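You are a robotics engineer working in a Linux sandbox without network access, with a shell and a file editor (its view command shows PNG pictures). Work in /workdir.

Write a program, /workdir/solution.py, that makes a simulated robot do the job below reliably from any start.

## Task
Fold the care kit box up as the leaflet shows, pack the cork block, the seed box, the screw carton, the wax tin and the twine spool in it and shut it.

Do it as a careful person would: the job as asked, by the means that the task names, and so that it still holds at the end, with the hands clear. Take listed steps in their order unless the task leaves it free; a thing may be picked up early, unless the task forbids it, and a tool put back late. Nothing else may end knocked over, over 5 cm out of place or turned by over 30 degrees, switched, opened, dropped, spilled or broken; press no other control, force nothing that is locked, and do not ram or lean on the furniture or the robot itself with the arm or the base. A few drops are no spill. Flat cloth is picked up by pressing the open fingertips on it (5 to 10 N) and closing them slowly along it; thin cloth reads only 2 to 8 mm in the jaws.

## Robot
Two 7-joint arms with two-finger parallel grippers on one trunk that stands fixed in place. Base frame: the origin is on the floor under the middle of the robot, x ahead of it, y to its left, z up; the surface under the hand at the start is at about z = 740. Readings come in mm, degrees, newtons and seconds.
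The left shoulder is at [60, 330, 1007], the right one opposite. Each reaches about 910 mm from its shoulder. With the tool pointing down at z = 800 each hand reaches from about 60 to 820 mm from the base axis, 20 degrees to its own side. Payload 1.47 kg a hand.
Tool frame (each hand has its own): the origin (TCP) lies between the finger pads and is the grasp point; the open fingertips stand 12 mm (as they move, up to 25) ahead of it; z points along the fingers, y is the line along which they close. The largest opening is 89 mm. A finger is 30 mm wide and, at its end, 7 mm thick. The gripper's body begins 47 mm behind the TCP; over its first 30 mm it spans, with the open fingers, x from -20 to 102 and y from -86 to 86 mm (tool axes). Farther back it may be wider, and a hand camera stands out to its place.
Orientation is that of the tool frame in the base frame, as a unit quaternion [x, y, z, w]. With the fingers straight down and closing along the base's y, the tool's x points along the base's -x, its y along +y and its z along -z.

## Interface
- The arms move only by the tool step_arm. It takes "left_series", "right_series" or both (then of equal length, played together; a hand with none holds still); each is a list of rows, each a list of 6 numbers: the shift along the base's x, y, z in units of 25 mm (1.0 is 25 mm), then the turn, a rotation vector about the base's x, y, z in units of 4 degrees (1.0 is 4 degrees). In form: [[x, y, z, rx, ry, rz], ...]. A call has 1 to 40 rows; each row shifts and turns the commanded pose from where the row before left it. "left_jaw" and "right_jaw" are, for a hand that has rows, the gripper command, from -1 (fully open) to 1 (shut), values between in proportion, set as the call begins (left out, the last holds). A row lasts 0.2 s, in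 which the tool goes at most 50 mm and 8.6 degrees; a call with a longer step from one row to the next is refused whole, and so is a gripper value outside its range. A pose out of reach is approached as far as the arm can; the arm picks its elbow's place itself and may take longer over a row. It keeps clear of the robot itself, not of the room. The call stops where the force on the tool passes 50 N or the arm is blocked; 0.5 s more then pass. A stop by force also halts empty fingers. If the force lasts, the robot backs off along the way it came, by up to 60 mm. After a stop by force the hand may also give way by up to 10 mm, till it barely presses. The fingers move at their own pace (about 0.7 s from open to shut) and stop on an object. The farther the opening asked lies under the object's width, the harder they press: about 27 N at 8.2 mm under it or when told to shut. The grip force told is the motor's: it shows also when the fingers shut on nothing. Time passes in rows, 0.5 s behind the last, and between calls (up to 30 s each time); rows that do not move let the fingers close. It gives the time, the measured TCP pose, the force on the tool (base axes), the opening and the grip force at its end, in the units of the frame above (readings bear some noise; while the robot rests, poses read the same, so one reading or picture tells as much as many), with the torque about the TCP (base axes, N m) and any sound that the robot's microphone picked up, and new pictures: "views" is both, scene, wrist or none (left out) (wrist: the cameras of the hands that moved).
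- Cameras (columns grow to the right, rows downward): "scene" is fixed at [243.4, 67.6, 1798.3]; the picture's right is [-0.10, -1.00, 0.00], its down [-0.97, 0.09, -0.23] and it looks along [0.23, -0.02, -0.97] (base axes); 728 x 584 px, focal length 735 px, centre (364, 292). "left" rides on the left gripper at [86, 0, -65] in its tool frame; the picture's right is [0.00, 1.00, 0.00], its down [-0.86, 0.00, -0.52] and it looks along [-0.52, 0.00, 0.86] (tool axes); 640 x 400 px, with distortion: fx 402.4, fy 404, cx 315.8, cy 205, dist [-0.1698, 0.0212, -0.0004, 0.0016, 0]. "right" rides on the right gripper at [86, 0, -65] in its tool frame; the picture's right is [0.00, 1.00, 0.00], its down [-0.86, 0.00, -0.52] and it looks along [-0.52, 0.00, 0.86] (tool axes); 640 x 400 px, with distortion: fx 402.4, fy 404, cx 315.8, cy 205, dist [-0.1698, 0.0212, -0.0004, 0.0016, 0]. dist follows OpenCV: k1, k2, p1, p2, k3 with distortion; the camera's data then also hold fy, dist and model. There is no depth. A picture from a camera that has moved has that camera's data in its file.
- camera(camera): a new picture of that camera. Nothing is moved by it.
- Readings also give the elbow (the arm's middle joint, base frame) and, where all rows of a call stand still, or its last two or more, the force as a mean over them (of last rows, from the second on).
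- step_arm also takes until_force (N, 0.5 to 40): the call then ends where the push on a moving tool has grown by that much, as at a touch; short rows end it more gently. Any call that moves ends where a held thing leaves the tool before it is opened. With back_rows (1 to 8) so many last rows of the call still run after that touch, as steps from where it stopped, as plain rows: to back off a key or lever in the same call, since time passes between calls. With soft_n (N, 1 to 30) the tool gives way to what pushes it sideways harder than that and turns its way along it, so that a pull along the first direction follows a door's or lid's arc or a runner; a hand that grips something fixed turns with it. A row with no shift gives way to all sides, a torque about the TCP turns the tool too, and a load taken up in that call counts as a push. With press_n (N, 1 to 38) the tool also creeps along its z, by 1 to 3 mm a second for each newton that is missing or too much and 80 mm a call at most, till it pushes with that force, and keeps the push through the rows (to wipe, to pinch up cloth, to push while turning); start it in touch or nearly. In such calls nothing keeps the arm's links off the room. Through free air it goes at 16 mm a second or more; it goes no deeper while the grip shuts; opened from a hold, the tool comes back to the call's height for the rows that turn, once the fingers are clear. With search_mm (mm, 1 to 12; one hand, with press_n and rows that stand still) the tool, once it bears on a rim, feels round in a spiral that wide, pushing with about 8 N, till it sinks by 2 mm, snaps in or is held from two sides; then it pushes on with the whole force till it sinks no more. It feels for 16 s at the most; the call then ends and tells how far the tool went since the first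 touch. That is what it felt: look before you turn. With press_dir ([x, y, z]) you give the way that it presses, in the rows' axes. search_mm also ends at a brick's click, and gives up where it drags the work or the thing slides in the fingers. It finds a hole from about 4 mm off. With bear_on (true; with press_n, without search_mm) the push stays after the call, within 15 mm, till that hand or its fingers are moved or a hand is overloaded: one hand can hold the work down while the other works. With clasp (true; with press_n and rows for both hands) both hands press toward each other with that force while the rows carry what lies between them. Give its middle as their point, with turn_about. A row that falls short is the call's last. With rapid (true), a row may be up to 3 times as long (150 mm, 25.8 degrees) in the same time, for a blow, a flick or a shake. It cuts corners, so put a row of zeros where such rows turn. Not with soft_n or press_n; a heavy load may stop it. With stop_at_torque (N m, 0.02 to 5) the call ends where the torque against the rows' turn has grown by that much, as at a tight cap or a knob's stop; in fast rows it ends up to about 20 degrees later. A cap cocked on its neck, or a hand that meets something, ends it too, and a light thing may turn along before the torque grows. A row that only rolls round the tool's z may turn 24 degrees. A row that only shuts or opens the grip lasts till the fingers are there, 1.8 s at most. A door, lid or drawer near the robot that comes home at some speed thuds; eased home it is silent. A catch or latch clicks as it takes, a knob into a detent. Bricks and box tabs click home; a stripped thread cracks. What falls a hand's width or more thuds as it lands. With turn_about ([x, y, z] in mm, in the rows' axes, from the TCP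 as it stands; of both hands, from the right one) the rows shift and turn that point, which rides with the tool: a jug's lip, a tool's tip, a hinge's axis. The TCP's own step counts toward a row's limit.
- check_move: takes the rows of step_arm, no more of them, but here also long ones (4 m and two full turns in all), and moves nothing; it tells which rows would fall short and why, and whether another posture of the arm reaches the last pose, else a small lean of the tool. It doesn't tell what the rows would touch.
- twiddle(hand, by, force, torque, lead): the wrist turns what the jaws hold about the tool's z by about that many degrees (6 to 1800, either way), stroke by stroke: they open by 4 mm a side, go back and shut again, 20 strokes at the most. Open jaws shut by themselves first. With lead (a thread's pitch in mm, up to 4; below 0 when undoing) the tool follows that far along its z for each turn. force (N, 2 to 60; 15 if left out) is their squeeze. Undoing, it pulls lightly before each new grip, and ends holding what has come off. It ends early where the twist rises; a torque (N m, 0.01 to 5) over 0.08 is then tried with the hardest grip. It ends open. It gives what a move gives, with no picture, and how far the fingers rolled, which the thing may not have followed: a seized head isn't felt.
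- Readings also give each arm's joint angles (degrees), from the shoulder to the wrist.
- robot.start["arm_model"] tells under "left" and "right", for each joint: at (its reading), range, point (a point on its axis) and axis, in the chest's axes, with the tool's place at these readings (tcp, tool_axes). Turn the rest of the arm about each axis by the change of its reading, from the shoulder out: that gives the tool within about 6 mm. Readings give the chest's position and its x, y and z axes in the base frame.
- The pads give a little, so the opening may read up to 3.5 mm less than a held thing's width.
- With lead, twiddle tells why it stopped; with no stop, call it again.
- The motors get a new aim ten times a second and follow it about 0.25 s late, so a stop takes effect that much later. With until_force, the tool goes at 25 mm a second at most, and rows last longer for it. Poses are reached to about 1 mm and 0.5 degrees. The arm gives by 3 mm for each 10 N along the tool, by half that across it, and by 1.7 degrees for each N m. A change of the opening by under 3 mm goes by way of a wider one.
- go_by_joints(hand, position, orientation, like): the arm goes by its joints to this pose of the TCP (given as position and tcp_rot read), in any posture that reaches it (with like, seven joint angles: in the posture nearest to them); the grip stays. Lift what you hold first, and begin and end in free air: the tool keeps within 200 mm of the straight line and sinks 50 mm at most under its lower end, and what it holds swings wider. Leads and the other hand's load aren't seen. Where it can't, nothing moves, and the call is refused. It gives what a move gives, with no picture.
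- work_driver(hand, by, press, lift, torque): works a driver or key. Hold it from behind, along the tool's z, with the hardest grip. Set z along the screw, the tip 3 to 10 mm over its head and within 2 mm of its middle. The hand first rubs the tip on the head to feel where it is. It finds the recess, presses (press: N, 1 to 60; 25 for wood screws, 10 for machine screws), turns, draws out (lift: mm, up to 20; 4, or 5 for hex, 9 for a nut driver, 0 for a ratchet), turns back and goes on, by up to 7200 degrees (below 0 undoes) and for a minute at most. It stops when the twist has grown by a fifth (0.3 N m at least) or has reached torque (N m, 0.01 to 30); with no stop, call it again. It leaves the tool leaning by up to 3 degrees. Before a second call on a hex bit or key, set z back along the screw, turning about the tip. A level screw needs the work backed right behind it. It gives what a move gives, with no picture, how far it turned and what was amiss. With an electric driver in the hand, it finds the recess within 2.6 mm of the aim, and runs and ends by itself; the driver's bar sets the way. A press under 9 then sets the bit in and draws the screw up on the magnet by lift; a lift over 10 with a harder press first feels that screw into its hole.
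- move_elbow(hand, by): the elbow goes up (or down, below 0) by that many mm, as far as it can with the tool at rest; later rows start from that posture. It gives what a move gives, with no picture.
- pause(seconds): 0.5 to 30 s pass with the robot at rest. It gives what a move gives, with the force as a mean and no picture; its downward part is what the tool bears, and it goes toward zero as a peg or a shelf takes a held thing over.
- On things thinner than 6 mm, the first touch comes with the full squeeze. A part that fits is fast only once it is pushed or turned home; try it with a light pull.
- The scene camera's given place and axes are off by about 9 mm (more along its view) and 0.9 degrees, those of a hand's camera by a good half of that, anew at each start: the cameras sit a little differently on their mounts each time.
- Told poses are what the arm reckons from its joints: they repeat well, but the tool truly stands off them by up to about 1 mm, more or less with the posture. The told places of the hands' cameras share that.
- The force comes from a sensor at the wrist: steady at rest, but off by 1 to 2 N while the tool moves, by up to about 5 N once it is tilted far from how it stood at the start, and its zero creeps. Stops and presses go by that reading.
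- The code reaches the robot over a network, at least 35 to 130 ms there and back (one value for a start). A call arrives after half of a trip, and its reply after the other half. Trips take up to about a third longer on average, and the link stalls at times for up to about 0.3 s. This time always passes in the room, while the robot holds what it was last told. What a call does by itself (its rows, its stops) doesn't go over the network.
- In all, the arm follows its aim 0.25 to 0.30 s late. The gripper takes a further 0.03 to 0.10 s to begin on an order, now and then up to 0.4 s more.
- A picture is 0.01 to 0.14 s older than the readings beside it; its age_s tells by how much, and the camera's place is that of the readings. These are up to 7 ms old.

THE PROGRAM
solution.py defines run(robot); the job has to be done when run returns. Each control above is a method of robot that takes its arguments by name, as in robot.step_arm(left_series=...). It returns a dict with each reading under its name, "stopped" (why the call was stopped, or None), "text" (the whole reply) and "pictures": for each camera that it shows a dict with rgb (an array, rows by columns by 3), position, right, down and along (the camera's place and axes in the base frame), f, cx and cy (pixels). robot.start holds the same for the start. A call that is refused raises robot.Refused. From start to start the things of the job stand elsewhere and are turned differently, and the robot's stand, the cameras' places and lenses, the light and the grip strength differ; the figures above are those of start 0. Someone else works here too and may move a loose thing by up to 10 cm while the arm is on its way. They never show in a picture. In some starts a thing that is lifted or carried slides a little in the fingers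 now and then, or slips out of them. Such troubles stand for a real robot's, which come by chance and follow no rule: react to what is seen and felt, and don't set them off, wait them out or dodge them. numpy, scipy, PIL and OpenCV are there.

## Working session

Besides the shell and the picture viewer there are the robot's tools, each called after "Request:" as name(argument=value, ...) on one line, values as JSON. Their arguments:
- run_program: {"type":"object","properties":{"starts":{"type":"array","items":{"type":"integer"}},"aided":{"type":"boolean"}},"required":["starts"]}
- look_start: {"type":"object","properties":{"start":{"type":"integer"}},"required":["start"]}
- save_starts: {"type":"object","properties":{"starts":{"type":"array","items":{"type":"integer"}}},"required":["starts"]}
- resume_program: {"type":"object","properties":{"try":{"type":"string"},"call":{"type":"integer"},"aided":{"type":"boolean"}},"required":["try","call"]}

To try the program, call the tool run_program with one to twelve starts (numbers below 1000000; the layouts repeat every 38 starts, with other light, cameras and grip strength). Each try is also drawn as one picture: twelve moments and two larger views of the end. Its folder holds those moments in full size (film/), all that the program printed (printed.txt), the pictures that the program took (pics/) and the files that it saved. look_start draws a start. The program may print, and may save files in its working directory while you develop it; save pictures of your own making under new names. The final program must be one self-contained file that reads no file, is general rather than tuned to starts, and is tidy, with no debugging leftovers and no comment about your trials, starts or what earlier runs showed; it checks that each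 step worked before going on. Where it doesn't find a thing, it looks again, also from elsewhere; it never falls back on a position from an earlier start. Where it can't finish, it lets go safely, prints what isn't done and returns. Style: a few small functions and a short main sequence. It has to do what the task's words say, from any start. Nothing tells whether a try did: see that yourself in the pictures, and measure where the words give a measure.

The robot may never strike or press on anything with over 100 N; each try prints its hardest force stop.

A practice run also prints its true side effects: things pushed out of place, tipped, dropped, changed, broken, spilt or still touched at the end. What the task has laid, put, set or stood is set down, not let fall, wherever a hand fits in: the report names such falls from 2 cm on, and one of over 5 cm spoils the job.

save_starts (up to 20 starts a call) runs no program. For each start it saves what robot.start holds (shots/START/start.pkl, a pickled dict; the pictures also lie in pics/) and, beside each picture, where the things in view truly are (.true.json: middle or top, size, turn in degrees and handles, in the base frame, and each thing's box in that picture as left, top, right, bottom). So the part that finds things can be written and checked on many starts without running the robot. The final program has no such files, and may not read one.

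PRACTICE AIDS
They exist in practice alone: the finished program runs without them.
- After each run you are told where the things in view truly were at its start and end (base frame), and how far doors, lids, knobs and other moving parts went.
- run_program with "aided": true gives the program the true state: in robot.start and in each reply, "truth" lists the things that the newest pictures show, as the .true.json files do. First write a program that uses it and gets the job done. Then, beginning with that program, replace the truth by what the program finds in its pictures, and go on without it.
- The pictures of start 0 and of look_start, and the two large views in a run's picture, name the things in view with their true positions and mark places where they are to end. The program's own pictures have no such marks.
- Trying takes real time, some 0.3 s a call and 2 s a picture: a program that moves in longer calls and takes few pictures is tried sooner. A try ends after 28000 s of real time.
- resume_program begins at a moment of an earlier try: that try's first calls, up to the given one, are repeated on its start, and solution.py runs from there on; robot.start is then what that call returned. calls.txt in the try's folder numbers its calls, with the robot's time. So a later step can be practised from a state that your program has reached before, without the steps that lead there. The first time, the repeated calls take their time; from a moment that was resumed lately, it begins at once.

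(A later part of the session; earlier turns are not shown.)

```bash
cd /workdir && cat src/f_fold.py
```

```text
# ---------------------------------------------------------------- folding the tray

def arc_rows(inward, radius, start, end, count):
    """Rows along which the free edge of a panel swings up."""
    angles = np.radians(np.linspace(start, end, count + 1))
    points = radius * (np.outer(-np.cos(angles), inward) + np.outer(np.sin(angles), UP))
    return [row(step) for step in np.diff(points, axis=0)]


def pry_up(job, hand, edge, out, tool, radius, newtons, angle=45):
    """Press the side of the fingers against a flat panel's edge and take it up by friction."""
    outside = edge + (HALF_FINGER + 4) * out
    job.go(hand, [outside + TRAVEL * UP, outside + 18 * UP], tool, gap=0)
    job.rig.attempt({hand: [job.box.tips(outside - UP, tool)]}, mm=4, rest=1, until_force=7)
    if job.rig.tips(hand)[2] > TABLE + 5:
        job.ground.block(job.rig.tips(hand))
        job.placing = None
        raise Trouble("a thing lies beside the box")
    inward = -job.box.axes @ out
    job.rig.press(hand, newtons, inward, [STILL] * 7 + arc_rows(inward, radius, 0, angle, 9))


def panel_angle(job, view, hinge, out, length, least=66):
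    spots = [(along, length) for along in range(-32, 33, 4)]
    return fold_angle(view, job.box, hinge + CARD / 2 * UP, out, UP, spots, least)


def fold_panel(job, view, panel, hinge, tool, length, top, wait, newtons=15):
    """Pry a panel up, get under it and push it past upright, since it springs back."""
    hand, out = view.hand, tool[:, 0]

    def at(away, up):
        return hinge + (away + HALF_FINGER) * out + up * UP

    def under(angle, radius, up):
        cos, sin = np.cos(np.radians(angle)), np.sin(np.radians(angle))
        return at(radius * cos + CARD / 2 * sin, radius * sin + CARD / 2 * (1 - cos) + up)

    if job.lies_flat(view, panel) or panel_angle(job, view, hinge, out, length, least=5) < 25:
        pry_up(job, hand, hinge + length * out, out, tool, length, newtons)
        job.rig.play({hand: arc_rows(-job.box.axes @ out, length, 48, 75, 5)})
        job.go(hand, [at(0.8 * length, length + 4), at(length + 4, length - 8), at(length + 4, 4)], tool, mm=20)
    else:
        job.go(hand, [at(length + 4, TRAVEL), at(length + 4, 4)], tool)
    over = list(zip(np.linspace(90, top, 5), np.linspace(0.7 * length, length - 8, 5)))
    job.go(hand, [under(angle, length, -14) for angle in (25, 40, 60)]
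           + [under(angle, radius, -1) for angle, radius in over], tool, mm=9, rest=wait)
    job.go(hand, [under(angle, radius, 2) for angle, radius in over[-2::-1]]
           + [under(60, length, -8), at(0.6 * length, TRAVEL)], tool, mm=20)


def fold_side(job, hand):
    side = SIDE[hand]
    hinge, look = 101.5 * side * ACROSS, (0, 135 * side)
    view = job.pin(hand, look, (0, -45 * side), 0.15 * side * ACROSS)
    job.lift("side", "front ear", "back ear", hands=[hand])
    fold_panel(job, view, "side", hinge, outward(hand), 43.5, 150, 25)
    require(panel_angle(job, job.locate(hand, *look), hinge, side * ACROSS, 43.5) > 75, "the side doesn't stay up")


def sweep_ear(job, hand, end):
    """Swing the ear at one end (-1 front, 1 back) of a standing side inward, past square."""
    side = SIDE[hand]

    def behind(angle, off=0, height=11):
        cos, sin = np.cos(np.radians(angle)), np.sin(np.radians(angle))
        along, normal = np.array([end * cos, -side * sin]), np.array([end * sin, side * cos])
        finger = normal / np.maximum(np.abs(normal), 0.5) * [9, HALF_FINGER]
        return (*([end * 70.8, side * 103] + 38 * along + (CARD / 2 + off) * normal + finger), height)

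    job.go(hand, [behind(-5, 18, TRAVEL), behind(-5, 18)], mm=30)
    job.go(hand, [behind(angle) for angle in np.linspace(0, 152, 11)], mm=12, rest=12)
    job.go(hand, [behind(134), behind(115), behind(95), behind(78, 3), behind(78, 3, TRAVEL)], mm=25)


def fold_ears(job, hand):
    side = SIDE[hand]
    job.pin(hand, (0, 135 * side), (0, -70 * side), np.zeros(3))
    for end in (-1, 1):
        sweep_ear(job, hand, end)
    view = job.locate(hand, 0, 135 * side)
    require(all(job.lies_flat(view, panel) for panel in BEHIND_EARS), "the ears don't stay in")
    job.flat |= {(panel, hand) for panel in BEHIND_EARS}


def crease_front_wall(job):
    """Pry the inner wall up and crease it at the wall's top, which leaves a corner to push on."""
    job.pin("right", (0, -135), (48, 72), -0.15 * ALONG)
    job.lift("front wall", "inner wall")
    job.go("right", [(-184, -25, TRAVEL + 30)], FORWARD)
    pry_up(job, "right", np.array([-164.8, -25, 0]), -ALONG, FORWARD, 90, 10, angle=30)
    job.go("right", [(-155, -25, 44), (-130, -25, 44), (-112, -25, 40), (-91, -25, 33)], FORWARD, mm=6, rest=4)
    job.go("right", [(-115, -25, 45), (-140, -25, 75), (-140, -40, 90)], FORWARD, mm=20)
    require(not job.lies_flat(job.locate("right", 0, -135), "inner wall"), "the inner wall doesn't come up")


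def astride(job, hand, gap, *points, tilt=0):
    """A path of the outer pad of a hand that straddles the front wall."""
    v, tool = {"left": 77, "right": -54}[hand], turn(ACROSS, -tilt) @ outward(hand)
    return {hand: [job.box.pad((u, v, w), tool, gap) for u, w in points]}


def raise_front_wall(job):
    """Push the front wall upright with one pad; the other finger then pins the base."""
    rig, path = job.rig, partial(astride, job, "right")
    view = job.pin("right", (60, -130), (48, 72), -0.15 * ALONG)
    rig.move(path(89, (-146, 85), (-146, 14)), gap=89)
    rig.move(path(64, (-129, 12), (-125, 3.5)), mm=6, gap=64)
    if job.lies_flat(view, "front wall"):
        inward = job.box.axes @ ALONG
        rig.press("right", 12, inward, [STILL] * 6 + arc_rows(inward, 43, 5, 50, 10))
    else:
        rig.move(path(64, (-108, 8), (-100, 24)), mm=6)
    rig.move(path(64, (-92, 30), (-77, 26)), mm=6)
    rig.move(path(64, (-78, 12), (-78, 3)), mm=8)
    job.bear_on("right", 20)


def roll_inner_wall(job):
    """Roll the inner wall down under one fingertip, and hold it there."""
    rig, path = job.rig, partial(astride, job, "left")
    job.locate("left", 60, 130)
    job.go("left", [(-67, 100, 100)], gap=50)
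    rig.move(path(50, (-92, 75)))
    rig.move(path(50, (-92, 44), (-93, 34), (-97, 24), (-97, 10), (-96, 3)), mm=5, rest=1)
    rig.move(path(26, (-78, 3.5)), gap=26, rest=2)
    rig.move(path(22, (-77, 3.5)), gap=0, rest=2)


def pinch_tabs_home(job):
    """Pinch the double wall with both hands, rocking them while the tabs still scrape on the base."""
    rig = job.rig

    def both(gap, u, tilt=0):
        return astride(job, "left", gap, (u, 3.5), tilt=tilt) | astride(job, "right", gap, (u, 3.5), tilt=tilt)

    rig.move(astride(job, "right", 26, (-78, 3.5)), gap=26, rest=2)
    rig.move(both(14, -76), gap=0, rest=4)
    for tilt in (6, 12, 0, 12):
        if rig.gap("left") > 12:
            rig.move(both(14, -76, tilt), rest=3)
    rig.move(both(10, -75.4), rest=2)
    rig.play({hand: [STILL] * 4 for hand in SIDE}, gap=35)
    job.rise(*SIDE)


def lock_front_wall(job):
    raise_front_wall(job)
    roll_inner_wall(job)
    pinch_tabs_home(job)
    job.rig.move(job.hover("left", 0, 190) | job.hover("right", 60, -130))
    require(shows(job.locate("right", 60, -130), WALL_MIDDLE, job.box, within=6), "the tabs don't lock")
    job.lift("slot")


# ---------------------------------------------------------------- folding the lid

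def grip_front_wall(job):
    job.rig.move(job.hover("left", -70.7, 70, TRAVEL), gap=35)
    job.go("left", [(-70.7, 70, 20)], mm=20)
    require(6 < job.rig.grip("left", 0) < 13, "the front wall is not in the left hand")


def release_front_wall(job):
    job.rig.grip("left", 35)
    job.rig.move(job.hover("left", -20, 190))


def slide_tray(job, goal):
    """Slide the box by its front wall."""
    job.rig.move(job.hover("right", 20, -200))
    grip_front_wall(job)
    position, tool = job.rig.pose("left")
    job.rig.move({"left": [(goal.point(job.box.local(position)), goal.axes @ job.box.axes.T @ tool)],
                  "right": [goal.tips((20, -200, LOOK), outward("right"))]}, mm=12, degrees=2, rest=1)
    job.box = goal
    release_front_wall(job)
    job.locate("right", 20, -130)
    require(job.box.is_near(goal, 16, 5), "the box doesn't slide along")


def place_for_lid(job):
    slide_tray(job, job.ground.place(max(400, job.ground.edge - 10), LID_ROOM))


def place_for_packing(job):
    slide_tray(job, job.ground.place(max(470, job.ground.edge + 78), PACKING_ROOM))


def fold_wing(job, hand):
    side = SIDE[hand]
    hinge, look = np.array([198, 96.3 * side, 0]), (150, 135 * side)
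    view = job.pin(hand, look, (180, -48 * side), 0.15 * side * ACROSS)
    job.lift("wing", hands=[hand])
    fold_panel(job, view, "wing", hinge, outward(hand), 35.9, 154, 25)
    require(panel_angle(job, job.locate(hand, *look), hinge, side * ACROSS, 35.9) > 78, "the wing doesn't stay up")


def fold_flap(job):
    def look_from_behind():
        job.go("right", [(290, -20, LOOK)], FORWARD)
        return job.rig.look("right")

    hinge = np.array([256, -20, 0])
    job.pin("right", (150, -135), (180, 25), 0.15 * ALONG, lean=20)
    job.lift("flap")
    fold_panel(job, look_from_behind(), "flap", hinge, FORWARD, 34.6, 100, 2, newtons=18)
    job.locate("right", 150, -135)
    require(panel_angle(job, look_from_behind(), hinge, ALONG, 34.6, least=-10) > 25, "the flap doesn't stay up")


def lift_lid_by_flap(job):
    """Pinch the flap, bend it just enough, and lift the lid by it until a finger fits under."""
    rig, tool = job.rig, outward("right")
    job.go("right", [(266, -50, TRAVEL)], gap=60)
    job.go("right", [(266, -50, 11.5)])
    job.go("right", [(258, -50, 11.5)], gap=20, rest=2)
    job.go("right", [(256, -50, 11.5)], gap=0, rest=3)
    require(1.2 < rig.gap("right") < 7, "the flap is not in the right hand")
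    held = job.box.local(rig.pose("right")[0]) - FLAP_HINGE

    def lifted(angle, lean, pull=3, off=0):
        tilt = turn(ACROSS, -lean)
        hinge = BACK_HINGE + (WALL + LID + pull) * slant(angle)
        return job.box.point(hinge + tilt @ (held + off * UP)), job.box.axes @ tilt @ tool

    rig.move({"right": [lifted(0, 14, pull=0), lifted(0, 30, pull=0)]}, degrees=4, rest=15)
    rig.move({"right": [lifted(angle, 0.6 * angle) for angle in (5, 15, 30, 45, 55)]}, mm=14, degrees=4, rest=10)
    rig.move({"right": [lifted(40, 18), lifted(25, 3)]}, mm=14, degrees=4)
    rig.grip("right", 45)
    rig.move({"right": [lifted(25, 3, off=45)]})


def push_back_wall_up(job):
    """Push the lid forward from behind, so that the back wall folds, and let it spring back."""
    def path(*points):
        return {"right": [job.box.nose((u, -40, w), FORWARD) for u, w in points]}

    arc = [(BACK_HINGE + 176 * slant(angle) - 19 * UP)[::2] for angle in (26, 32, 40, 50)]
    job.rig.move(path((230, 170), (278, 130), (276, 40)), gap=0)
    job.rig.move(path((255, 45), *arc, (150, 125), (110, 140), (70, 142), (30, 135)), mm=12, rest=5)
    job.rig.move(path((110, 145), (200, 130), (250, 170)), mm=25)


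def raise_back_wall(job):
    job.rig.move(job.hover("left", 0, 135) | job.hover("right", 60, -135))
    job.confirm("right", 60, -135)
    grip_front_wall(job)
    job.lift("back wall")
    lift_lid_by_flap(job)
    push_back_wall_up(job)
    job.go("right", [(120, -230, 170)])
    release_front_wall(job)
    require(not job.lies_flat(job.locate("right", 20, -130), "back wall"), "the back wall doesn't stay up")
```

```bash
cd /workdir && cat src/b_view.py src/c_model.py src/d_ground.py
```

```text
# ---------------------------------------------------------------- pictures

class View:
    """A hand camera's picture; mount corrects the camera's place and axes, in its own axes."""

    def __init__(self, picture, hand, mount):
        self.picture, self.hand = picture, hand
        self.rgb = np.array(picture["rgb"], np.float32)
        self.place(mount)

    def place(self, mount):
        told = np.column_stack([self.picture[axis] for axis in ("right", "down", "along")])
        self.position = self.picture["position"] + told @ mount[:3]
        self.axes = told @ Rotation.from_rotvec(np.radians(mount[3:])).as_matrix()

    def pixels(self, points):
        seen = (points - self.position) @ self.axes
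        depth = np.maximum(seen[..., 2], 1.0)
        x, y = seen[..., 0] / depth, seen[..., 1] / depth
        k1, k2, p1, p2, k3 = self.picture["dist"]
        r = np.minimum(x * x + y * y, 1.6)
        bend = 1 + r * (k1 + r * (k2 + r * k3))
        column = x * bend + 2 * p1 * x * y + p2 * (r + 2 * x * x)
        line = y * bend + 2 * p2 * x * y + p1 * (r + 2 * y * y)
        return np.stack([self.picture["cx"] + self.picture["f"] * column,
                         self.picture["cy"] + self.picture["fy"] * line], -1)

    def hide_fingers(self, position, tool, gap):
        for side in (-1, 1):
            for wide, thick, end in ((18, 10, tip_ahead(gap) + 2), (10, 17, tip_ahead(gap) - 7)):
                corners = np.array([(x, side * y, z) for x in (-wide, wide) for y in (gap / 2 - 3, gap / 2 + thick)
                                    for z in (-25, end)])
                outline = cv2.convexHull(self.pixels(position + corners @ tool.T).astype(np.int32))
                cv2.fillConvexPoly(self.rgb, outline, (np.nan,) * 3)

    def colours(self, points, blur=0.7):
        """The colours at a 2-D array of points; NaN where the picture doesn't show them."""
        pixels = np.clip(self.pixels(points), -50, 5000).astype(np.float32)
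        smooth = cv2.GaussianBlur(self.rgb, (0, 0), blur)
        return cv2.remap(smooth, pixels, None, cv2.INTER_LINEAR, borderValue=(np.nan,) * 3)

    def brightness(self, points, blur=0.7):
        return self.colours(points, blur).mean(-1) + 10


def tint(colours):
    """Warmth, greenness and lightness, on a log scale."""
    red, green, blue = np.moveaxis(np.log(colours + 5), -1, 0)
    return np.stack([red - blue, green - (red + blue) / 2, (red + green + blue) / 3], -1)


def grid(xs, ys, height):
    return np.stack(np.broadcast_arrays(xs[:, None], ys[None, :], TABLE + height), -1)


# ---------------------------------------------------------------- finding outlines

# Card is lighter than the table, and yellower than the floor.
CARD_SHADES = np.array([(1 / 3, 1 / 3, 1 / 3), (0.7, 0.7, -0.9), (1, 0, -1)]).T


def edge_points(lines, height=CARD, spacing=7):
    """Rows of point and normal along lines (u0, v0, u1, v1) that have the brighter side on their left."""
    rows = []
    for u0, v0, u1, v1 in lines:
        count = max(1, round(np.hypot(u1 - u0, v1 - v0) / spacing))
        for share in (np.arange(count) + 0.5) / count:
            rows.append([u0 + share * (u1 - u0), v0 + share * (v1 - v0), height, *unit([v1 - v0, u0 - u1, 0])])
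    return np.array(rows)


def on_side(hand, edges):
    """Edges on the left of the box, or their twins on the right."""
    return edges * np.tile([1, SIDE[hand], 1], 2)


def both_sides(edges):
    return np.vstack([on_side(hand, edges) for hand in SIDE])


def slopes(views, xs, ys, height):
    """How clearly the level plane at this height gets brighter along x and along y."""
    total, count = 0.0, 0.0
    for view in views:
        colours = view.colours(grid(xs, ys, height), blur=0.7 * (xs[1] - xs[0]))
        light = np.log(np.maximum(colours @ CARD_SHADES[:, 1], 0) + 10)
        slope = np.array(np.gradient(light))
        slope /= np.hypot(*slope) + 0.08
        total, count = total + np.nan_to_num(slope), count + np.isfinite(slope)
    return (total / np.maximum(count, 1)).astype(np.float32)


def search(views, edges, around, span, yaws, step):
    """The frame, within span of a place, in which the pictures show these edges best."""
    inner = int(span / step)
    outer = inner + int(np.hypot(edges[:, 0], edges[:, 1]).max() / step) + 2
    offsets = step * np.arange(-outer, outer + 1)
    maps = {w: slopes(views, around.x + offsets, around.y + offsets, w) for w in set(edges[:, 2])}
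    best, size = (-np.inf, None), 2 * inner + 1
    for yaw in yaws:
        axes = turn(UP, yaw)
        cells = np.round(edges[:, :3] @ axes.T / step).astype(int) + outer - inner
        score = np.zeros((size, size), np.float32)
        for (i, j, _), (nx, ny, _), w in zip(cells, (edges[:, 3:] @ axes.T).tolist(), edges[:, 2]):
            score -= nx * maps[w][0, i:i + size, j:j + size] + ny * maps[w][1, i:i + size, j:j + size]
        i, j = np.unravel_index(score.argmax(), score.shape)
        if score[i, j] > best[0]:
            best = score[i, j], Frame(around.x + (i - inner) * step, around.y + (j - inner) * step, yaw)
    return best[1]


def trace(view, edges, frame, window):
    """For each edge point: how far along its normal the edge shows (NaN if it doesn't), and if it is in sight."""
    steps = np.arange(-window - 1.5, window + 1.6, 0.25)
    lines = edges[:, None, :3] + steps[:, None] * edges[:, None, 3:]
    along = np.cross(edges[:, None, 3:], UP)
    colours = np.mean([view.colours(frame.point(lines + shift * along)) for shift in (-2.4, -1.2, 0, 1.2, 2.4)], 0)
    in_sight = np.isfinite(colours).all((1, 2))
    shades = np.maximum(np.nan_to_num(colours) @ CARD_SHADES, 0) + 12
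    inside, outside = shades[:, :-12], shades[:, 12:]
    peak = (inside - outside + shades[:, 4:-8] - shades[:, 8:-4]).max(-1).argmax(1)
    clear = (inside / outside).max(-1)[np.arange(len(peak)), peak] > 1.1
    found = in_sight & clear & (peak > 0) & (peak < inside.shape[1] - 1)
    return np.where(found, steps[peak + 6], np.nan), in_sight & (shades[..., 0].max(1) > 55)


def refine(views, edges, frame, mounts=None, windows=(4, 2.5)):
    """Fit the frame to the traced edges; with mounts given, fit the cameras' mounts as well."""
    hands = list(mounts or ())
    for window in windows:
        marks = []
        for view in views:
            offset = trace(view, edges, frame, window)[0]
            model, offset = edges[np.isfinite(offset)], offset[np.isfinite(offset), None]
            spots = model[:, :3] + offset * model[:, 3:]
            pixels = view.pixels(frame.point(spots))
            along = view.pixels(frame.point(spots + np.cross(model[:, 3:], UP))) - pixels
            across = along[:, ::-1] * [1, -1] / np.linalg.norm(along, axis=1, keepdims=True)
            marks.append((view, model[:, :3], pixels, across))

        def misfit(values):
            for k, hand in enumerate(hands):
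                for view in views:
                    if view.hand == hand:
                        view.place(values[3 + 6 * k:9 + 6 * k])
            moved = Frame(*values[:3])
            errors = [((view.pixels(moved.point(points)) - pixels) * across).sum(1)
                      for view, points, pixels, across in marks]
            return np.concatenate(errors + [(values - first) * inertia])

        first = np.concatenate([[frame.x, frame.y, frame.yaw]] + [mounts[hand] for hand in hands])
        inertia = np.repeat([0.05] + [0.3, 1] * len(hands), 3)
        values = least_squares(misfit, first, loss="cauchy", f_scale=window / 3, x_scale="jac").x
        misfit(values)
        frame = Frame(*values[:3])
        for k, hand in enumerate(hands):
            mounts[hand] = values[3 + 6 * k:9 + 6 * k]
    return frame


def agreement(views, edges, frame):
    """The share of the edge points in sight that lie on an edge, in the direction where it is least."""
    matched, seen = np.zeros(2), np.zeros(2)
    for view in views:
        offset, in_sight = trace(view, edges, frame, 3.5)
        matched += (edges[np.abs(np.nan_to_num(offset, nan=9)) < 1.8, 3:5] ** 2).sum(0)
        seen += (edges[in_sight, 3:5] ** 2).sum(0)
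    return (matched / np.maximum(seen, 8)).min()


def shows(view, edges, frame, within=3):
    """Whether the picture shows most of these edges."""
    return np.mean(np.abs(np.nan_to_num(trace(view, edges, frame, within + 1)[0], nan=99)) < within) > 0.5


def fold_angle(view, frame, hinge, out, up, spots, least, sign=1):
    """How far a panel is folded from out toward up: where its edge, swung through the picture, meets a step in light.

    The spots on its edge are given as lengths along the hinge and away from it. With no step, the least angle is told.
    """
    angles = np.arange(least - 2, 120)
    arc = np.outer(np.cos(np.radians(angles)), out) + np.outer(np.sin(np.radians(angles)), up)
    light = view.brightness(frame.point([hinge + along * np.cross(out, up) + away * arc for along, away in spots]))
    steps = sign * np.nan_to_num(light[:, 4:] - light[:, :-4]).mean(0)
    return angles[2 + steps.argmax()] if steps.max() > 14 else least


# ---------------------------------------------------------------- the box

# The left half of each panel's cut edge while it lies flat.
CUTS = {
    "flap": edge_points([(290.6, 0, 290.6, 79), (287.9, 81.7, 256.8, 92.2)]),
    "wing": edge_points([(247.6, 101.7, 236.7, 129.6), (231.7, 132.2, 162.7, 132.2),
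                         (158.8, 130.4, 146.7, 124), (146.7, 124, 134.2, 115.1)]),
    "back wall": edge_points([(115, 101.7, 78, 101.7)]),
    "front wall": edge_points([(-78, 101.7, -115, 101.7)]),
    "back ear": edge_points([(121.9, 116, 121.9, 132), (117.3, 135.2, 101.1, 143.2), (97, 142.9, 72, 142.9)]),
    "side": edge_points([(69, 145, -69, 145)]),
    "front ear": edge_points([(-73, 142.9, -104, 142.9), (-108.1, 142.1, -124.1, 134.1), (-126.4, 132, -126.4, 107)]),
    "inner wall": edge_points([(-129.3, 98.7, -163.3, 96.2), (-164.8, 95, -164.8, 76),
                               (-167.8, 70, -167.8, 42), (-164.8, 36, -164.8, 0)]),
    "slot": edge_points([(-65, 73, -65, 40), (-69.4, 40, -69.4, 73)]),
}
BEHIND_EARS = ("front wall", "back wall")
BLANK = both_sides(np.vstack([cut for panel, cut in CUTS.items() if panel not in BEHIND_EARS]))
BREADTH = (-168, -127, -126, 120, 238, 256, 291), (100, 102, 147, 147, 135, 96, 84)
# What the left camera sees of the folded tray: the front wall's top, and the near side's top and foot.
WALL_TOP = edge_points([(-75.4, 90, -75.4, -90), (-68.1, -90, -68.1, 90)], height=46, spacing=14)
WALL_MIDDLE = WALL_TOP[np.abs(WALL_TOP[:, 1]) < 45]
TRAY = np.vstack([WALL_TOP, edge_points([(62, 103, -60, 103)], height=44.8),
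                  edge_points([(62, 101.5, -60, 101.5)], height=0, spacing=12)])
BACK_HINGE = np.array([74, 0, CARD / 2])
FLAP_HINGE = np.array([256, 0, CARD / 2])
WALL, LID, FLAP = 43.3, 138.7, 35.0


def slant(angle):
    """The direction that rises from u toward w by this angle."""
    return np.array([np.cos(np.radians(angle)), 0, np.sin(np.radians(angle))])


def on_lid(angle, along):
    """The point this far along the lid's outer face, the lid folded by this angle on an upright back wall."""
    return BACK_HINGE + WALL * slant(90.5) + along * slant(90.5 + angle) + CARD / 2 * slant(0.5 + angle)


def flanks(*lines):
    """Points along lines on the left of the box, and their twins on the right."""
    return both_sides(edge_points(lines, height=0))[:, :3]


WALLS = flanks((-70, 0, -70, 102), (-70, 102, 70, 102), (70, 102, 70, 60))

# What the box and the hands need of the table at each stage.
TRAY_ROOM = np.vstack([BLANK[:, :3], flanks((20, 178, -20, 178))])
LID_ROOM = flanks((-76, 110, 130, 110), (130, 132, 290, 132), (180, 166, 216, 166), (290, 50, 420, 50))
PACKING_ROOM = flanks((-76, 112, 80, 112), (90, 150, 215, 150), (215, 60, 360, 60))


# ---------------------------------------------------------------- the table

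class Ground:
    """The table as the survey shows it: its wood's colour, its front edge and the room between things."""

    STEP = 4.0
    RIM = 8.0         # of a thing, that may pass for wood
    XS, YS = np.arange(200, 1000, STEP), np.arange(-720, 640, STEP)

    def __init__(self, views, blank):
        beside = blank.point(BLANK[:, :3] + 12 * BLANK[:, 3:])[None]
        self.wood = {hand: np.nanmedian([tint(view.colours(beside)) for view in views if view.hand == hand], (0, 1, 2))
                     for hand in SIDE}
        cells = grid(self.XS, self.YS, 0)
        tints = np.array([tint(view.colours(cells, blur=2)) - self.wood[view.hand] for view in views])
        seen = np.isfinite(tints[..., 0]).sum(0)
        bare = ((tints[..., 0] > -0.17) & (np.abs(tints[..., 1]) < 0.11)).sum(0) >= 0.4 * seen
        u, v, _ = np.moveaxis(blank.local(cells), -1, 0)
        counted = (seen > 0) & ((np.abs(u - 62) > 235) | (np.abs(v) > 150))
        share = (bare & counted).sum(1) / np.maximum(counted.sum(1), 1)
        first = 3 + np.argmax((share[6:] + share[5:-1] - share[1:-5] - share[:-6])[:80])
        self.edge = self.XS[first]
        bare[:first + 3] = True
        bare |= (np.abs(u - 62) < 232) & (np.abs(v) < np.interp(u, *BREADTH))
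        cores = cv2.morphologyEx((~bare).astype(np.uint8), cv2.MORPH_OPEN, np.ones((5, 5)))
        things = cv2.morphologyEx(cv2.dilate(cores, np.ones((7, 7))) & ~bare, cv2.MORPH_CLOSE, np.ones((15, 15)))
        self.room = self.STEP * (cv2.distanceTransform(1 - things, cv2.DIST_L2, 5)
                                 - cv2.distanceTransform(things, cv2.DIST_L2, 5)) - self.RIM

    def block(self, point):
        """Note that a finger has met a thing here."""
        distance = np.hypot(self.XS[:, None] - point[0], self.YS[None, :] - point[1])
        self.room = np.minimum(self.room, distance - HALF_FINGER - self.RIM)

    def clearance(self, points):
        """How far these points are from the nearest thing; below 0 inside one."""
        i = np.clip(np.round((points[..., 0] - self.XS[0]) / self.STEP).astype(int), 0, len(self.XS) - 1)
        j = np.clip(np.round((points[..., 1] - self.YS[0]) / self.STEP).astype(int), 0, len(self.YS) - 1)
        return self.room[i, j]

    def place(self, x, outline):
        """The frame at this x that keeps the outline clear of things, as near to both arms as may be."""
        def cost(frame):
            return abs(frame.y + 140) + 10 * max(0, 10 - self.clearance(frame.point(outline)).min())
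        return min((Frame(x, y) for y in np.arange(-320, -60, self.STEP)), key=cost)

    def waypoint(self, start, goal):
        """A frame on the way from start to goal that the blank can be slid to in one go."""
        shift, spin = np.array([goal.x - start.x, goal.y - start.y]), wrap(goal.yaw - start.yaw)
        share = min(1, 110 / (np.linalg.norm(shift) + 1e-6), 25 / (abs(spin) + 1e-6))
        if share == 1:
            return goal

        def cost(aside):
            x, y = [start.x, start.y] + share * shift + aside
            frames = [Frame(start.x + part * (x - start.x), start.y + part * (y - start.y),
                            start.yaw + part * share * spin) for part in (0.5, 1)]
            overlap = sum(max(0, 10 - self.clearance(frame.point(BLANK[::3, :3])).min()) for frame in frames)
            return np.linalg.norm(aside) + 10 * overlap + 10 * max(0, self.edge + 40 - x), frames[1]
        asides = [np.array([dx, dy]) for dx in range(-80, 81, 10) for dy in range(-80, 81, 10) if np.hypot(dx, dy) < 81]
        return min(map(cost, asides), key=lambda pair: pair[0])[1]
```

```bash
cd /workdir && cat src/g_goods.py src/h_pack.py src/i_shut.py
```

```text
# ---------------------------------------------------------------- the goods

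# Ranges of warmth, greenness and lightness, counted from those of the table's wood.
ORANGE = (0.11, -0.02, -0.3), (0.6, 0.12, 9)
BROWN = (0.2, -0.09, -9), (0.9, 0.12, 9)
RED = (0.1, -0.6, -9), (0.9, -0.09, 0)
GREEN = (-1.0, 0.12, -9), (-0.1, 0.9, 9)
BLUE = (-3, -0.2, -9), (-0.65, 0.12, 9)
YELLOW = (-0.02, 0.14, -0.5), (3, 1.0, 9)
TAN = (0.03, -0.025, -0.5), (0.36, 0.12, 9)
CREAM = (-0.06, 0.02, 0.25), (0.24, 0.12, 9)
BOARD = 12.0
LABEL = 0.85          # of the tin's width
CIRCLE = np.array([heading(angle) for angle in range(0, 360, 15)])
SQUARE = np.array([(1, 1, 0), (-1, 1, 0), (-1, -1, 0), (1, -1, 0)])


class Good:
    """A thing to pack: its size, the colours of its top and its sides, and its place in the box."""

    def __init__(self, name, size, top, sides, slot):
        self.name, self.top, self.sides, self.slot = name, top, sides, np.array(slot, float)
        self.length, self.width, self.height = size
        self.round = self.length == self.width
        self.frame, self.floor, self.quality = None, BOARD, 0.0
        self.rim = (CIRCLE if self.round else SQUARE) * size / 2

    def forget(self):
        self.frame, self.quality = None, 0.0


GOODS = [("cork block", (60, 34, 22), [ORANGE], [BROWN, RED], (-22, -57)),
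         ("seed box", (58, 36, 20), [GREEN], [GREEN], (-22, 1)),
         ("screw carton", (50, 32, 26), [BLUE], [BLUE], (-24, 58)),
         ("wax tin", (46, 46, 22), [YELLOW], [], (38, -12)),
         ("twine spool", (38, 38, 30), [TAN, CREAM], [GREEN], (40, 55))]


def painted(tints, colours):
    mask = np.zeros(tints.shape[:2], np.uint8)
    for low, high in colours:
        mask |= ((tints > low) & (tints < high)).all(-1)
    return cv2.morphologyEx(mask, cv2.MORPH_CLOSE, np.ones((7, 7)))


def likeness(view, good, top, sides, frame, floor):
    """How well the good, standing in this frame, covers its colours in the picture (1 at best)."""
    lid, foot = (view.pixels(frame.point(good.rim + height * UP)) for height in (floor + good.height, floor))
    if not good.sides:
        lid = foot = view.pixels(frame.point(LABEL * good.rim + (floor + good.height) * UP))
    body = np.vstack([lid, foot])
    halo = body.mean(0) + 1.3 * (body - body.mean(0))
    low = np.clip(halo.min(0), 0, top.shape[::-1]).astype(int)
    high = np.clip(halo.max(0) + 1, 0, top.shape[::-1]).astype(int)
    if (high - low).min() < 2:
        return 0.0
    zone = np.zeros((high - low)[::-1], np.uint8)
    for label, points in enumerate((halo, body, lid), 1):
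        cv2.fillConvexPoly(zone, cv2.convexHull(np.round(16 * (points - low)).astype(np.int32)), label, shift=4)
    top, sides = (mask[low[1]:high[1], low[0]:high[0]] for mask in (top, sides))
    score = float(top[zone == 3].sum()) + float(sides[zone == 2].sum()) - float((top | sides)[zone == 1].sum())
    return score / cv2.contourArea(cv2.convexHull(body.astype(np.float32)))


def climb(score, frame):
    """Shift and turn the frame, in ever smaller steps, while that raises its score."""
    best = score(frame)
    for step in (8, 4, 2, 1, 0.5):
        moves = step * np.vstack([np.diag([1, 1, 2]), -np.diag([1, 1, 2])])
        while True:
            frames = [Frame(frame.x + dx, frame.y + dy, frame.yaw + spin) for dx, dy, spin in moves]
            scores = [score(other) for other in frames]
            if max(scores) <= best:
                break
            best, frame = max(scores), frames[np.argmax(scores)]
    return best, frame


def floor_under(job, view, place):
    """The height of what a thing at this place stands on: the box's base, the grey board or the table."""
    u, v, _ = job.box.local(place.origin)
    if abs(u) < 70 and abs(v) < 100:
        return CARD
    tints = tint(view.colours(place.point([40 * CIRCLE + BOARD * UP]))) - job.ground.wood[view.hand]
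    grey = (tints[..., 0] < -0.17) & (tints[..., 2] < 0.2)
    return BOARD if grey.sum() > 0.35 * np.isfinite(tints[..., 0]).sum() else 0.0


def spot(job, view, good):
    """Find the good in a picture; note where it stands if it shows better than it has so far."""
    tints = tint(cv2.GaussianBlur(view.rgb, (0, 0), 1)) - job.ground.wood[view.hand]
    top, sides = painted(tints, good.top), painted(tints, good.sides)
    cells = grid(np.arange(job.ground.edge - 30, 860, 4), np.arange(-440, 560, 4), BOARD + good.height)
    pixels = np.clip(view.pixels(cells), -50, 5000).astype(np.float32)
    seen = cv2.remap(top.astype(np.float32), pixels, None, cv2.INTER_LINEAR)
    blobs = cv2.GaussianBlur(seen, (0, 0), 2.5) - cv2.GaussianBlur(seen, (0, 0), 7)
    peaks = np.argwhere((blobs == cv2.dilate(blobs, np.ones((9, 9)))) & (blobs > 0.15))
    fits = []
    for i, j in sorted(peaks, key=lambda peak: -blobs[tuple(peak)])[:4]:
        floor = floor_under(job, view, Frame(*cells[i, j, :2]))
        for yaw in (0,) if good.round else (0, 60, 120):
            start = Frame(*cells[i, j, :2], yaw)
            fits.append((*climb(lambda frame: likeness(view, good, top, sides, frame, floor), start), floor))
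    quality, frame, floor = max(fits, key=lambda fit: fit[0], default=(0, None, None))
    if quality > max(good.quality, 0.57):
        good.quality, good.frame, good.floor = quality, frame, floor


# ---------------------------------------------------------------- packing

CARRY = 58
OVERLOOK = [(430, 150, 180), (440, 270, -160), (450, -100, 180), (520, 100, -90), (520, 100, 90)]


def look_for(job, good):
    """Look over the board and then elsewhere until the good shows clearly, noting the others on the way."""
    for k, (x, y, azimuth) in enumerate(OVERLOOK):
        if good.quality > 0.7 and (k > 1 or all(other.frame for other in job.goods.values())):
            break
        job.rig.move(job.rig.swing("left", *ROOM.tips((x, y, 230), down(azimuth)), clear=LOOK), gap=89)
        view = job.rig.look("left")
        for other in job.goods.values():
            if other.quality <= 0.7:
                spot(job, view, other)
    require(good.frame, "the %s is not to be seen" % good.name)


def neighbours(job, good):
    """Points on the outlines of the other goods and of the box's walls."""
    outlines = [other.frame.point(share * other.rim + (1 - share) * np.roll(other.rim, 1, 0))
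                for other in job.goods.values() if other.frame and other is not good for share in (0.25, 0.5, 0.75, 1)]
    return np.vstack(outlines + [job.box.point(WALLS)])


def crowding(good, centre, tool, around):
    """How far the things around reach into the room that the good and the fingers need."""
    x, y, _ = np.abs((around - centre) @ tool).T
    return max(np.minimum(HALF_FINGER + 5 - x, good.width / 2 + 28 - y).max(),
               np.minimum(good.length / 2 - x, good.width / 2 - y).max())


def grasp_axes(job, good):
    """Tool axes that grip the good's width, with fingers and camera clear of what stands around."""
    centre, around = good.frame.origin, neighbours(job, good)
    arm = bearing(centre - SHOULDER["left"])

    def option(azimuth):
        rolled = np.clip(wrap(azimuth - arm), -168, 168)
        tool = down(arm + rolled)
        camera = centre + 115 * tool[:, 0]
        u, v, _ = job.box.local(camera)
        near = 5 * max(0, crowding(good, centre, tool, around)) + 5 * max(0, min(u - 50, 150 - abs(v)))
        return near + 2 * max(0, camera[0] - 660) + abs(wrap(azimuth - arm - rolled)) + abs(rolled + 125) / 20, tool

    azimuths = range(0, 360, 10) if good.round else (good.frame.yaw, good.frame.yaw + 180)
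    return min(map(option, azimuths), key=lambda pair: pair[0])[1]


def above(good, tool, height):
    return ROOM.tips((good.frame.x, good.frame.y, height), tool)


def holds(job, good):
    return -5 < job.rig.gap("left") - good.width < 4


def aim(job, good):
    """Look at the good from close above, following it if it has been moved; give the tool axes to grip it with."""
    rig = job.rig
    for height in (100, 100, 140, 180):
        if not good.frame:
            look_for(job, good)
        expected, aimed = good.frame.origin, grasp_axes(job, good)
        rig.move(rig.swing("left", *above(good, aimed, LOOK), clear=LOOK), gap=89)
        rig.move({"left": [above(good, aimed, height)]})
        good.forget()
        spot(job, rig.look("left"), good)
        if good.frame and np.linalg.norm(good.frame.origin - expected) < 25:
            tool = grasp_axes(job, good)
            if tool[:, 0] @ aimed[:, 0] > 0.8:
                return tool
    raise Trouble("the %s doesn't show from close by" % good.name)


def draw_clear(job, good, tool):
    """Draw the good, under the shut fingertips, away from what leaves the fingers no room."""
    rig, centre, around = job.rig, good.frame.origin, neighbours(job, good)

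    def cost(shift):
        return (sum(crowding(good, centre + part * shift, tool, around) for part in (0.3, 0.6, 1, 1))
                + 4 * max(0, job.ground.edge + 50 - (centre + shift)[0]))

    shift = min(24 * CIRCLE, key=cost)
    rig.move({"left": [rig.lifted("left", TRAVEL), above(good, tool, TRAVEL)]})
    rig.grip("left", 0)
    rig.attempt({"left": [above(good, tool, good.height - 4)]}, mm=3, until_force=3)
    rig.press("left", 6, -UP, [STILL] * 3 + [row(shift / 7)] * 8)


def pick(job, good):
    rig, tool = job.rig, aim(job, good)
    if crowding(good, good.frame.origin, tool, neighbours(job, good)) < 6:
        rig.move({"left": [above(good, tool, CARRY)]}, gap=good.width + 16)
        rig.attempt({"left": [above(good, tool, good.floor + 2)]}, mm=5, until_force=6)
    if rig.tips("left")[2] > TABLE + good.floor + good.height - 6:
        draw_clear(job, good, tool)
        raise Trouble("the fingers don't get round the " + good.name)
    rig.grip("left", 0)
    require(holds(job, good), "the %s is not in the hand" % good.name)
    carry(job, good, {"left": [above(good, tool, CARRY)]}, mm=15)


def carry(job, good, path, mm=25):
    stopped = job.rig.attempt(path, mm=mm)
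    require(holds(job, good), "the %s has left the hand" % good.name)
    require(not stopped, stopped)


def route(job, good):
    """Two stops on the way to the box's left wall that keep the good from passing over the others."""
    start, end = job.box.local(good.frame.origin), np.array([good.slot[0], 110, 0])
    around = job.box.local(neighbours(job, good)[:-len(WALLS)])

    def cost(stops):
        way = np.vstack([np.linspace(a, b, 10) for a, b in zip([start, *stops], [*stops, end])])
        nearest = np.linalg.norm(way[:, None] - around, axis=2).min(1, initial=np.inf)
        return np.linalg.norm(np.diff(way, axis=0), axis=1) @ (1 + np.maximum(0, 35 - nearest[1:]))

    free = [(u, v, 0) for u in range(-40, 201, 30) for v in range(160, 461, 30) if v > 145 + 0.7 * u]
    return min(((first, (u, 160, 0)) for first in free for u in (-40, -10, 20)), key=cost)


def put(job, good):
    """Carry the good low over the box's wall and set it down in its place, or else take it back."""
    rig, (u, v) = job.rig, good.slot
    home, stops = rig.pose("left"), [job.box.tips(stop + CARRY * UP, BACKWARD) for stop in route(job, good)]
    carry(job, good, {"left": [rig.shifted("left", position) for position, _ in stops]})
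    carry(job, good, rig.swing("left", *stops[-1]))
    rig.raise_elbow("left")
    carry(job, good, {"left": [job.box.tips((u, across, CARRY), BACKWARD) for across in (110, v)]})
    rig.attempt({"left": [job.box.tips((u, v, 1), BACKWARD)]}, mm=4, until_force=5)
    require(holds(job, good), "the %s has left the hand" % good.name)
    if rig.tips("left")[2] > TABLE + 20:
        carry(job, good, rig.swing("left", *home, clear=CARRY))
        raise Trouble("the %s doesn't go down in the box" % good.name)
    rig.grip("left", good.width + 7)
    good.frame, good.floor, good.quality = Frame(*job.box.point((u, v, 0))[:2], job.box.yaw), CARD, 1.0
    job.go("left", [(u, v, TRAVEL), (-20, 190, LOOK)], BACKWARD)


def pack(job, name):
    good = job.goods[name]
    job.rig.move({"left": [job.rig.shifted("left", job.box.tips((-20, 190, LOOK), BACKWARD)[0])]})
    job.confirm("right", 20, -130)
    job.rig.move(job.hover("right", 20, -280))
    try:
        pick(job, good)
        put(job, good)
    except Trouble:
        good.forget()
        raise


# ---------------------------------------------------------------- shutting the lid

def lid_finger(job, angle, along=57, lean=0):
    """The right hand's pose with its fingertips on the lid, folded by this angle."""
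    return job.box.nose(on_lid(angle, along), turn(ACROSS, lean) @ FORWARD)


def front_fingers(job, point, lean):
    """The left hand's pose with its open fingers' edge at this point by the front wall."""
    return job.box.nose(point, turn(ACROSS, -lean) @ BACKWARD, ahead=tip_ahead(89))


def brace_front_wall(job):
    """Stand the open left fingers before the front wall, so that the box can't slide."""
    job.rig.move(job.rig.swing("left", *front_fingers(job, (-112, 60, 184), 20), clear=LOOK), gap=89)
    job.rig.move({"left": [front_fingers(job, (u, 0, w), 20) for u, w in ((-97, 94), (-82, 29), (-75.8, 29))]})


def swing_lid_over(job):
    """Push the lid from behind: first the back wall comes upright, then the lid comes over."""
    def poses(*points):
        return [job.box.nose((u, 0, w), FORWARD) for u, w in points]

    job.rig.move({"right": [job.box.tips((150, -170, 210), FORWARD)] + poses((250, 190), (228, 140), (225, 85))}, gap=0)
    job.rig.move({"right": poses((195, 95), (150, 122), (110, 130), (70, 125))
                  + [lid_finger(job, 25, 70), lid_finger(job, 45), lid_finger(job, 58, lean=4),
                     lid_finger(job, 70, lean=8)]}, mm=10)


def tuck_flap(job):
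    """Bend the flap's tip in behind the front wall while the lid comes down."""
    def flap_tip(angle):
        return front_fingers(job, on_lid(70, LID) + FLAP * slant(160.5 + angle) - (1.5, 0, 5.3), 8)

    rig = job.rig
    rig.move({"left": [front_fingers(job, (-92, 0, 35), 20), front_fingers(job, (-90, 0, 62), 8), flap_tip(64)]}, mm=10)
    rig.move({"left": [flap_tip(angle) for angle in (75, 88, 102)]}, mm=4, rest=1)
    rig.move({"right": [lid_finger(job, 76, lean=8)], "left": [front_fingers(job, (-63, 0, 48.5), 8)]}, mm=2)
    rig.move({"right": [lid_finger(job, 83, lean=6)]}, mm=3)
    require(rig.force("right")[2] < 12, "the flap doesn't go in")
    rig.move({"left": [front_fingers(job, (-95, 0, 55), 20)]}, mm=8)


def press_lid_home(job):
    rig = job.rig
    rig.move({"right": [lid_finger(job, 89)]}, mm=3)
    rig.attempt({"right": [lid_finger(job, 96)]}, mm=1, until_force=7)
    rig.call("pause", seconds=8)
    rig.move({"right": [lid_finger(job, 85)]}, mm=3)
    job.rise("left", "right", height=LOOK)


def is_shut(job):
    """Whether the lid lies level, and the front wall's top is bare since the flap is inside."""
    job.rig.move(job.rig.swing("left", *front_fingers(job, (-60, 220, 184), 0)) | job.hover("right", 0, -125))
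    view = job.rig.look("right")
    spots = [(96.3, away) for away in range(90, 135, 4)]
    angle = fold_angle(view, job.box, on_lid(90, 0), UP, -ALONG, spots, least=60, sign=-1)
    return angle > 84 and shows(view, WALL_TOP, job.box, within=6)


def shut_lid(job):
    job.rig.move(job.hover("right", 20, -280))
    job.confirm("left", 10, 120)
    brace_front_wall(job)
    swing_lid_over(job)
    tuck_flap(job)
    press_lid_home(job)
    require(is_shut(job), "the lid doesn't stay shut")


# ---------------------------------------------------------------- the whole job

def let_go(job):
    """Set down what a hand carries, open the fingers a little and lift both hands clear, the pinning one last."""
    rig = job.rig
    pinning = next(iter(rig.bearing), "left")
    for hand in (OTHER[pinning], pinning):
        position, tool = rig.pose(hand)
        if hand not in rig.bearing and rig.now[hand + "_grip_force"] > 5 and rig.gap(hand) > 1.2:
            if rig.gap(hand) > 16:
                rig.attempt({hand: [(position + UP * (TABLE - rig.tips(hand)[2]), tool)]}, mm=4, until_force=5)
            rig.grip(hand, rig.gap(hand) + 12)
        for _ in range(3):
            if not rig.attempt({hand: [rig.lifted(hand, LOOK)]}, mm=20):
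                break


def insist(job, placing, step, tries=4):
    """Do a step with the box in the place that it needs; where it fails, let go and try again."""
    for tries_left in reversed(range(tries)):
        try:
            if placing is not job.placing or job.is_moved():
                placing(job)
                job.placing, job.station = placing, job.box
            return step(job)
        except (Trouble, job.rig.robot.Refused):
            let_go(job)
            if not tries_left:
                raise


STEPS = [("finding the flat box", None, survey),
         ("placing the flat box", place_blank, true_cameras),
         ("folding the right side", place_blank, partial(fold_side, hand="right")),
         ("folding the left side", place_blank, partial(fold_side, hand="left")),
         ("folding the left ears", place_blank, partial(fold_ears, hand="left")),
         ("folding the right ears", place_blank, partial(fold_ears, hand="right")),
         ("creasing the front wall", place_blank, crease_front_wall),
         ("locking the front wall", place_blank, lock_front_wall),
         ("folding the right wing", place_for_lid, partial(fold_wing, hand="right")),
         ("folding the flap", place_for_lid, fold_flap),
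         ("folding the left wing", place_for_lid, partial(fold_wing, hand="left")),
         ("raising the back wall", place_for_lid, raise_back_wall),
         *[("packing the " + name, place_for_packing, partial(pack, name=name)) for name, *_ in GOODS],
         ("shutting the lid", place_for_packing, shut_lid)]


def run(robot):
    job = Job(robot)
    for k, (_, placing, step) in enumerate(STEPS):
        try:
            insist(job, placing, step)
        except (Trouble, robot.Refused) as trouble:
            print("Stopped: %s. Not done: %s." % (trouble, "; ".join(name for name, *_ in STEPS[k:])))
            return
    print("The box is folded, packed and shut.")
```

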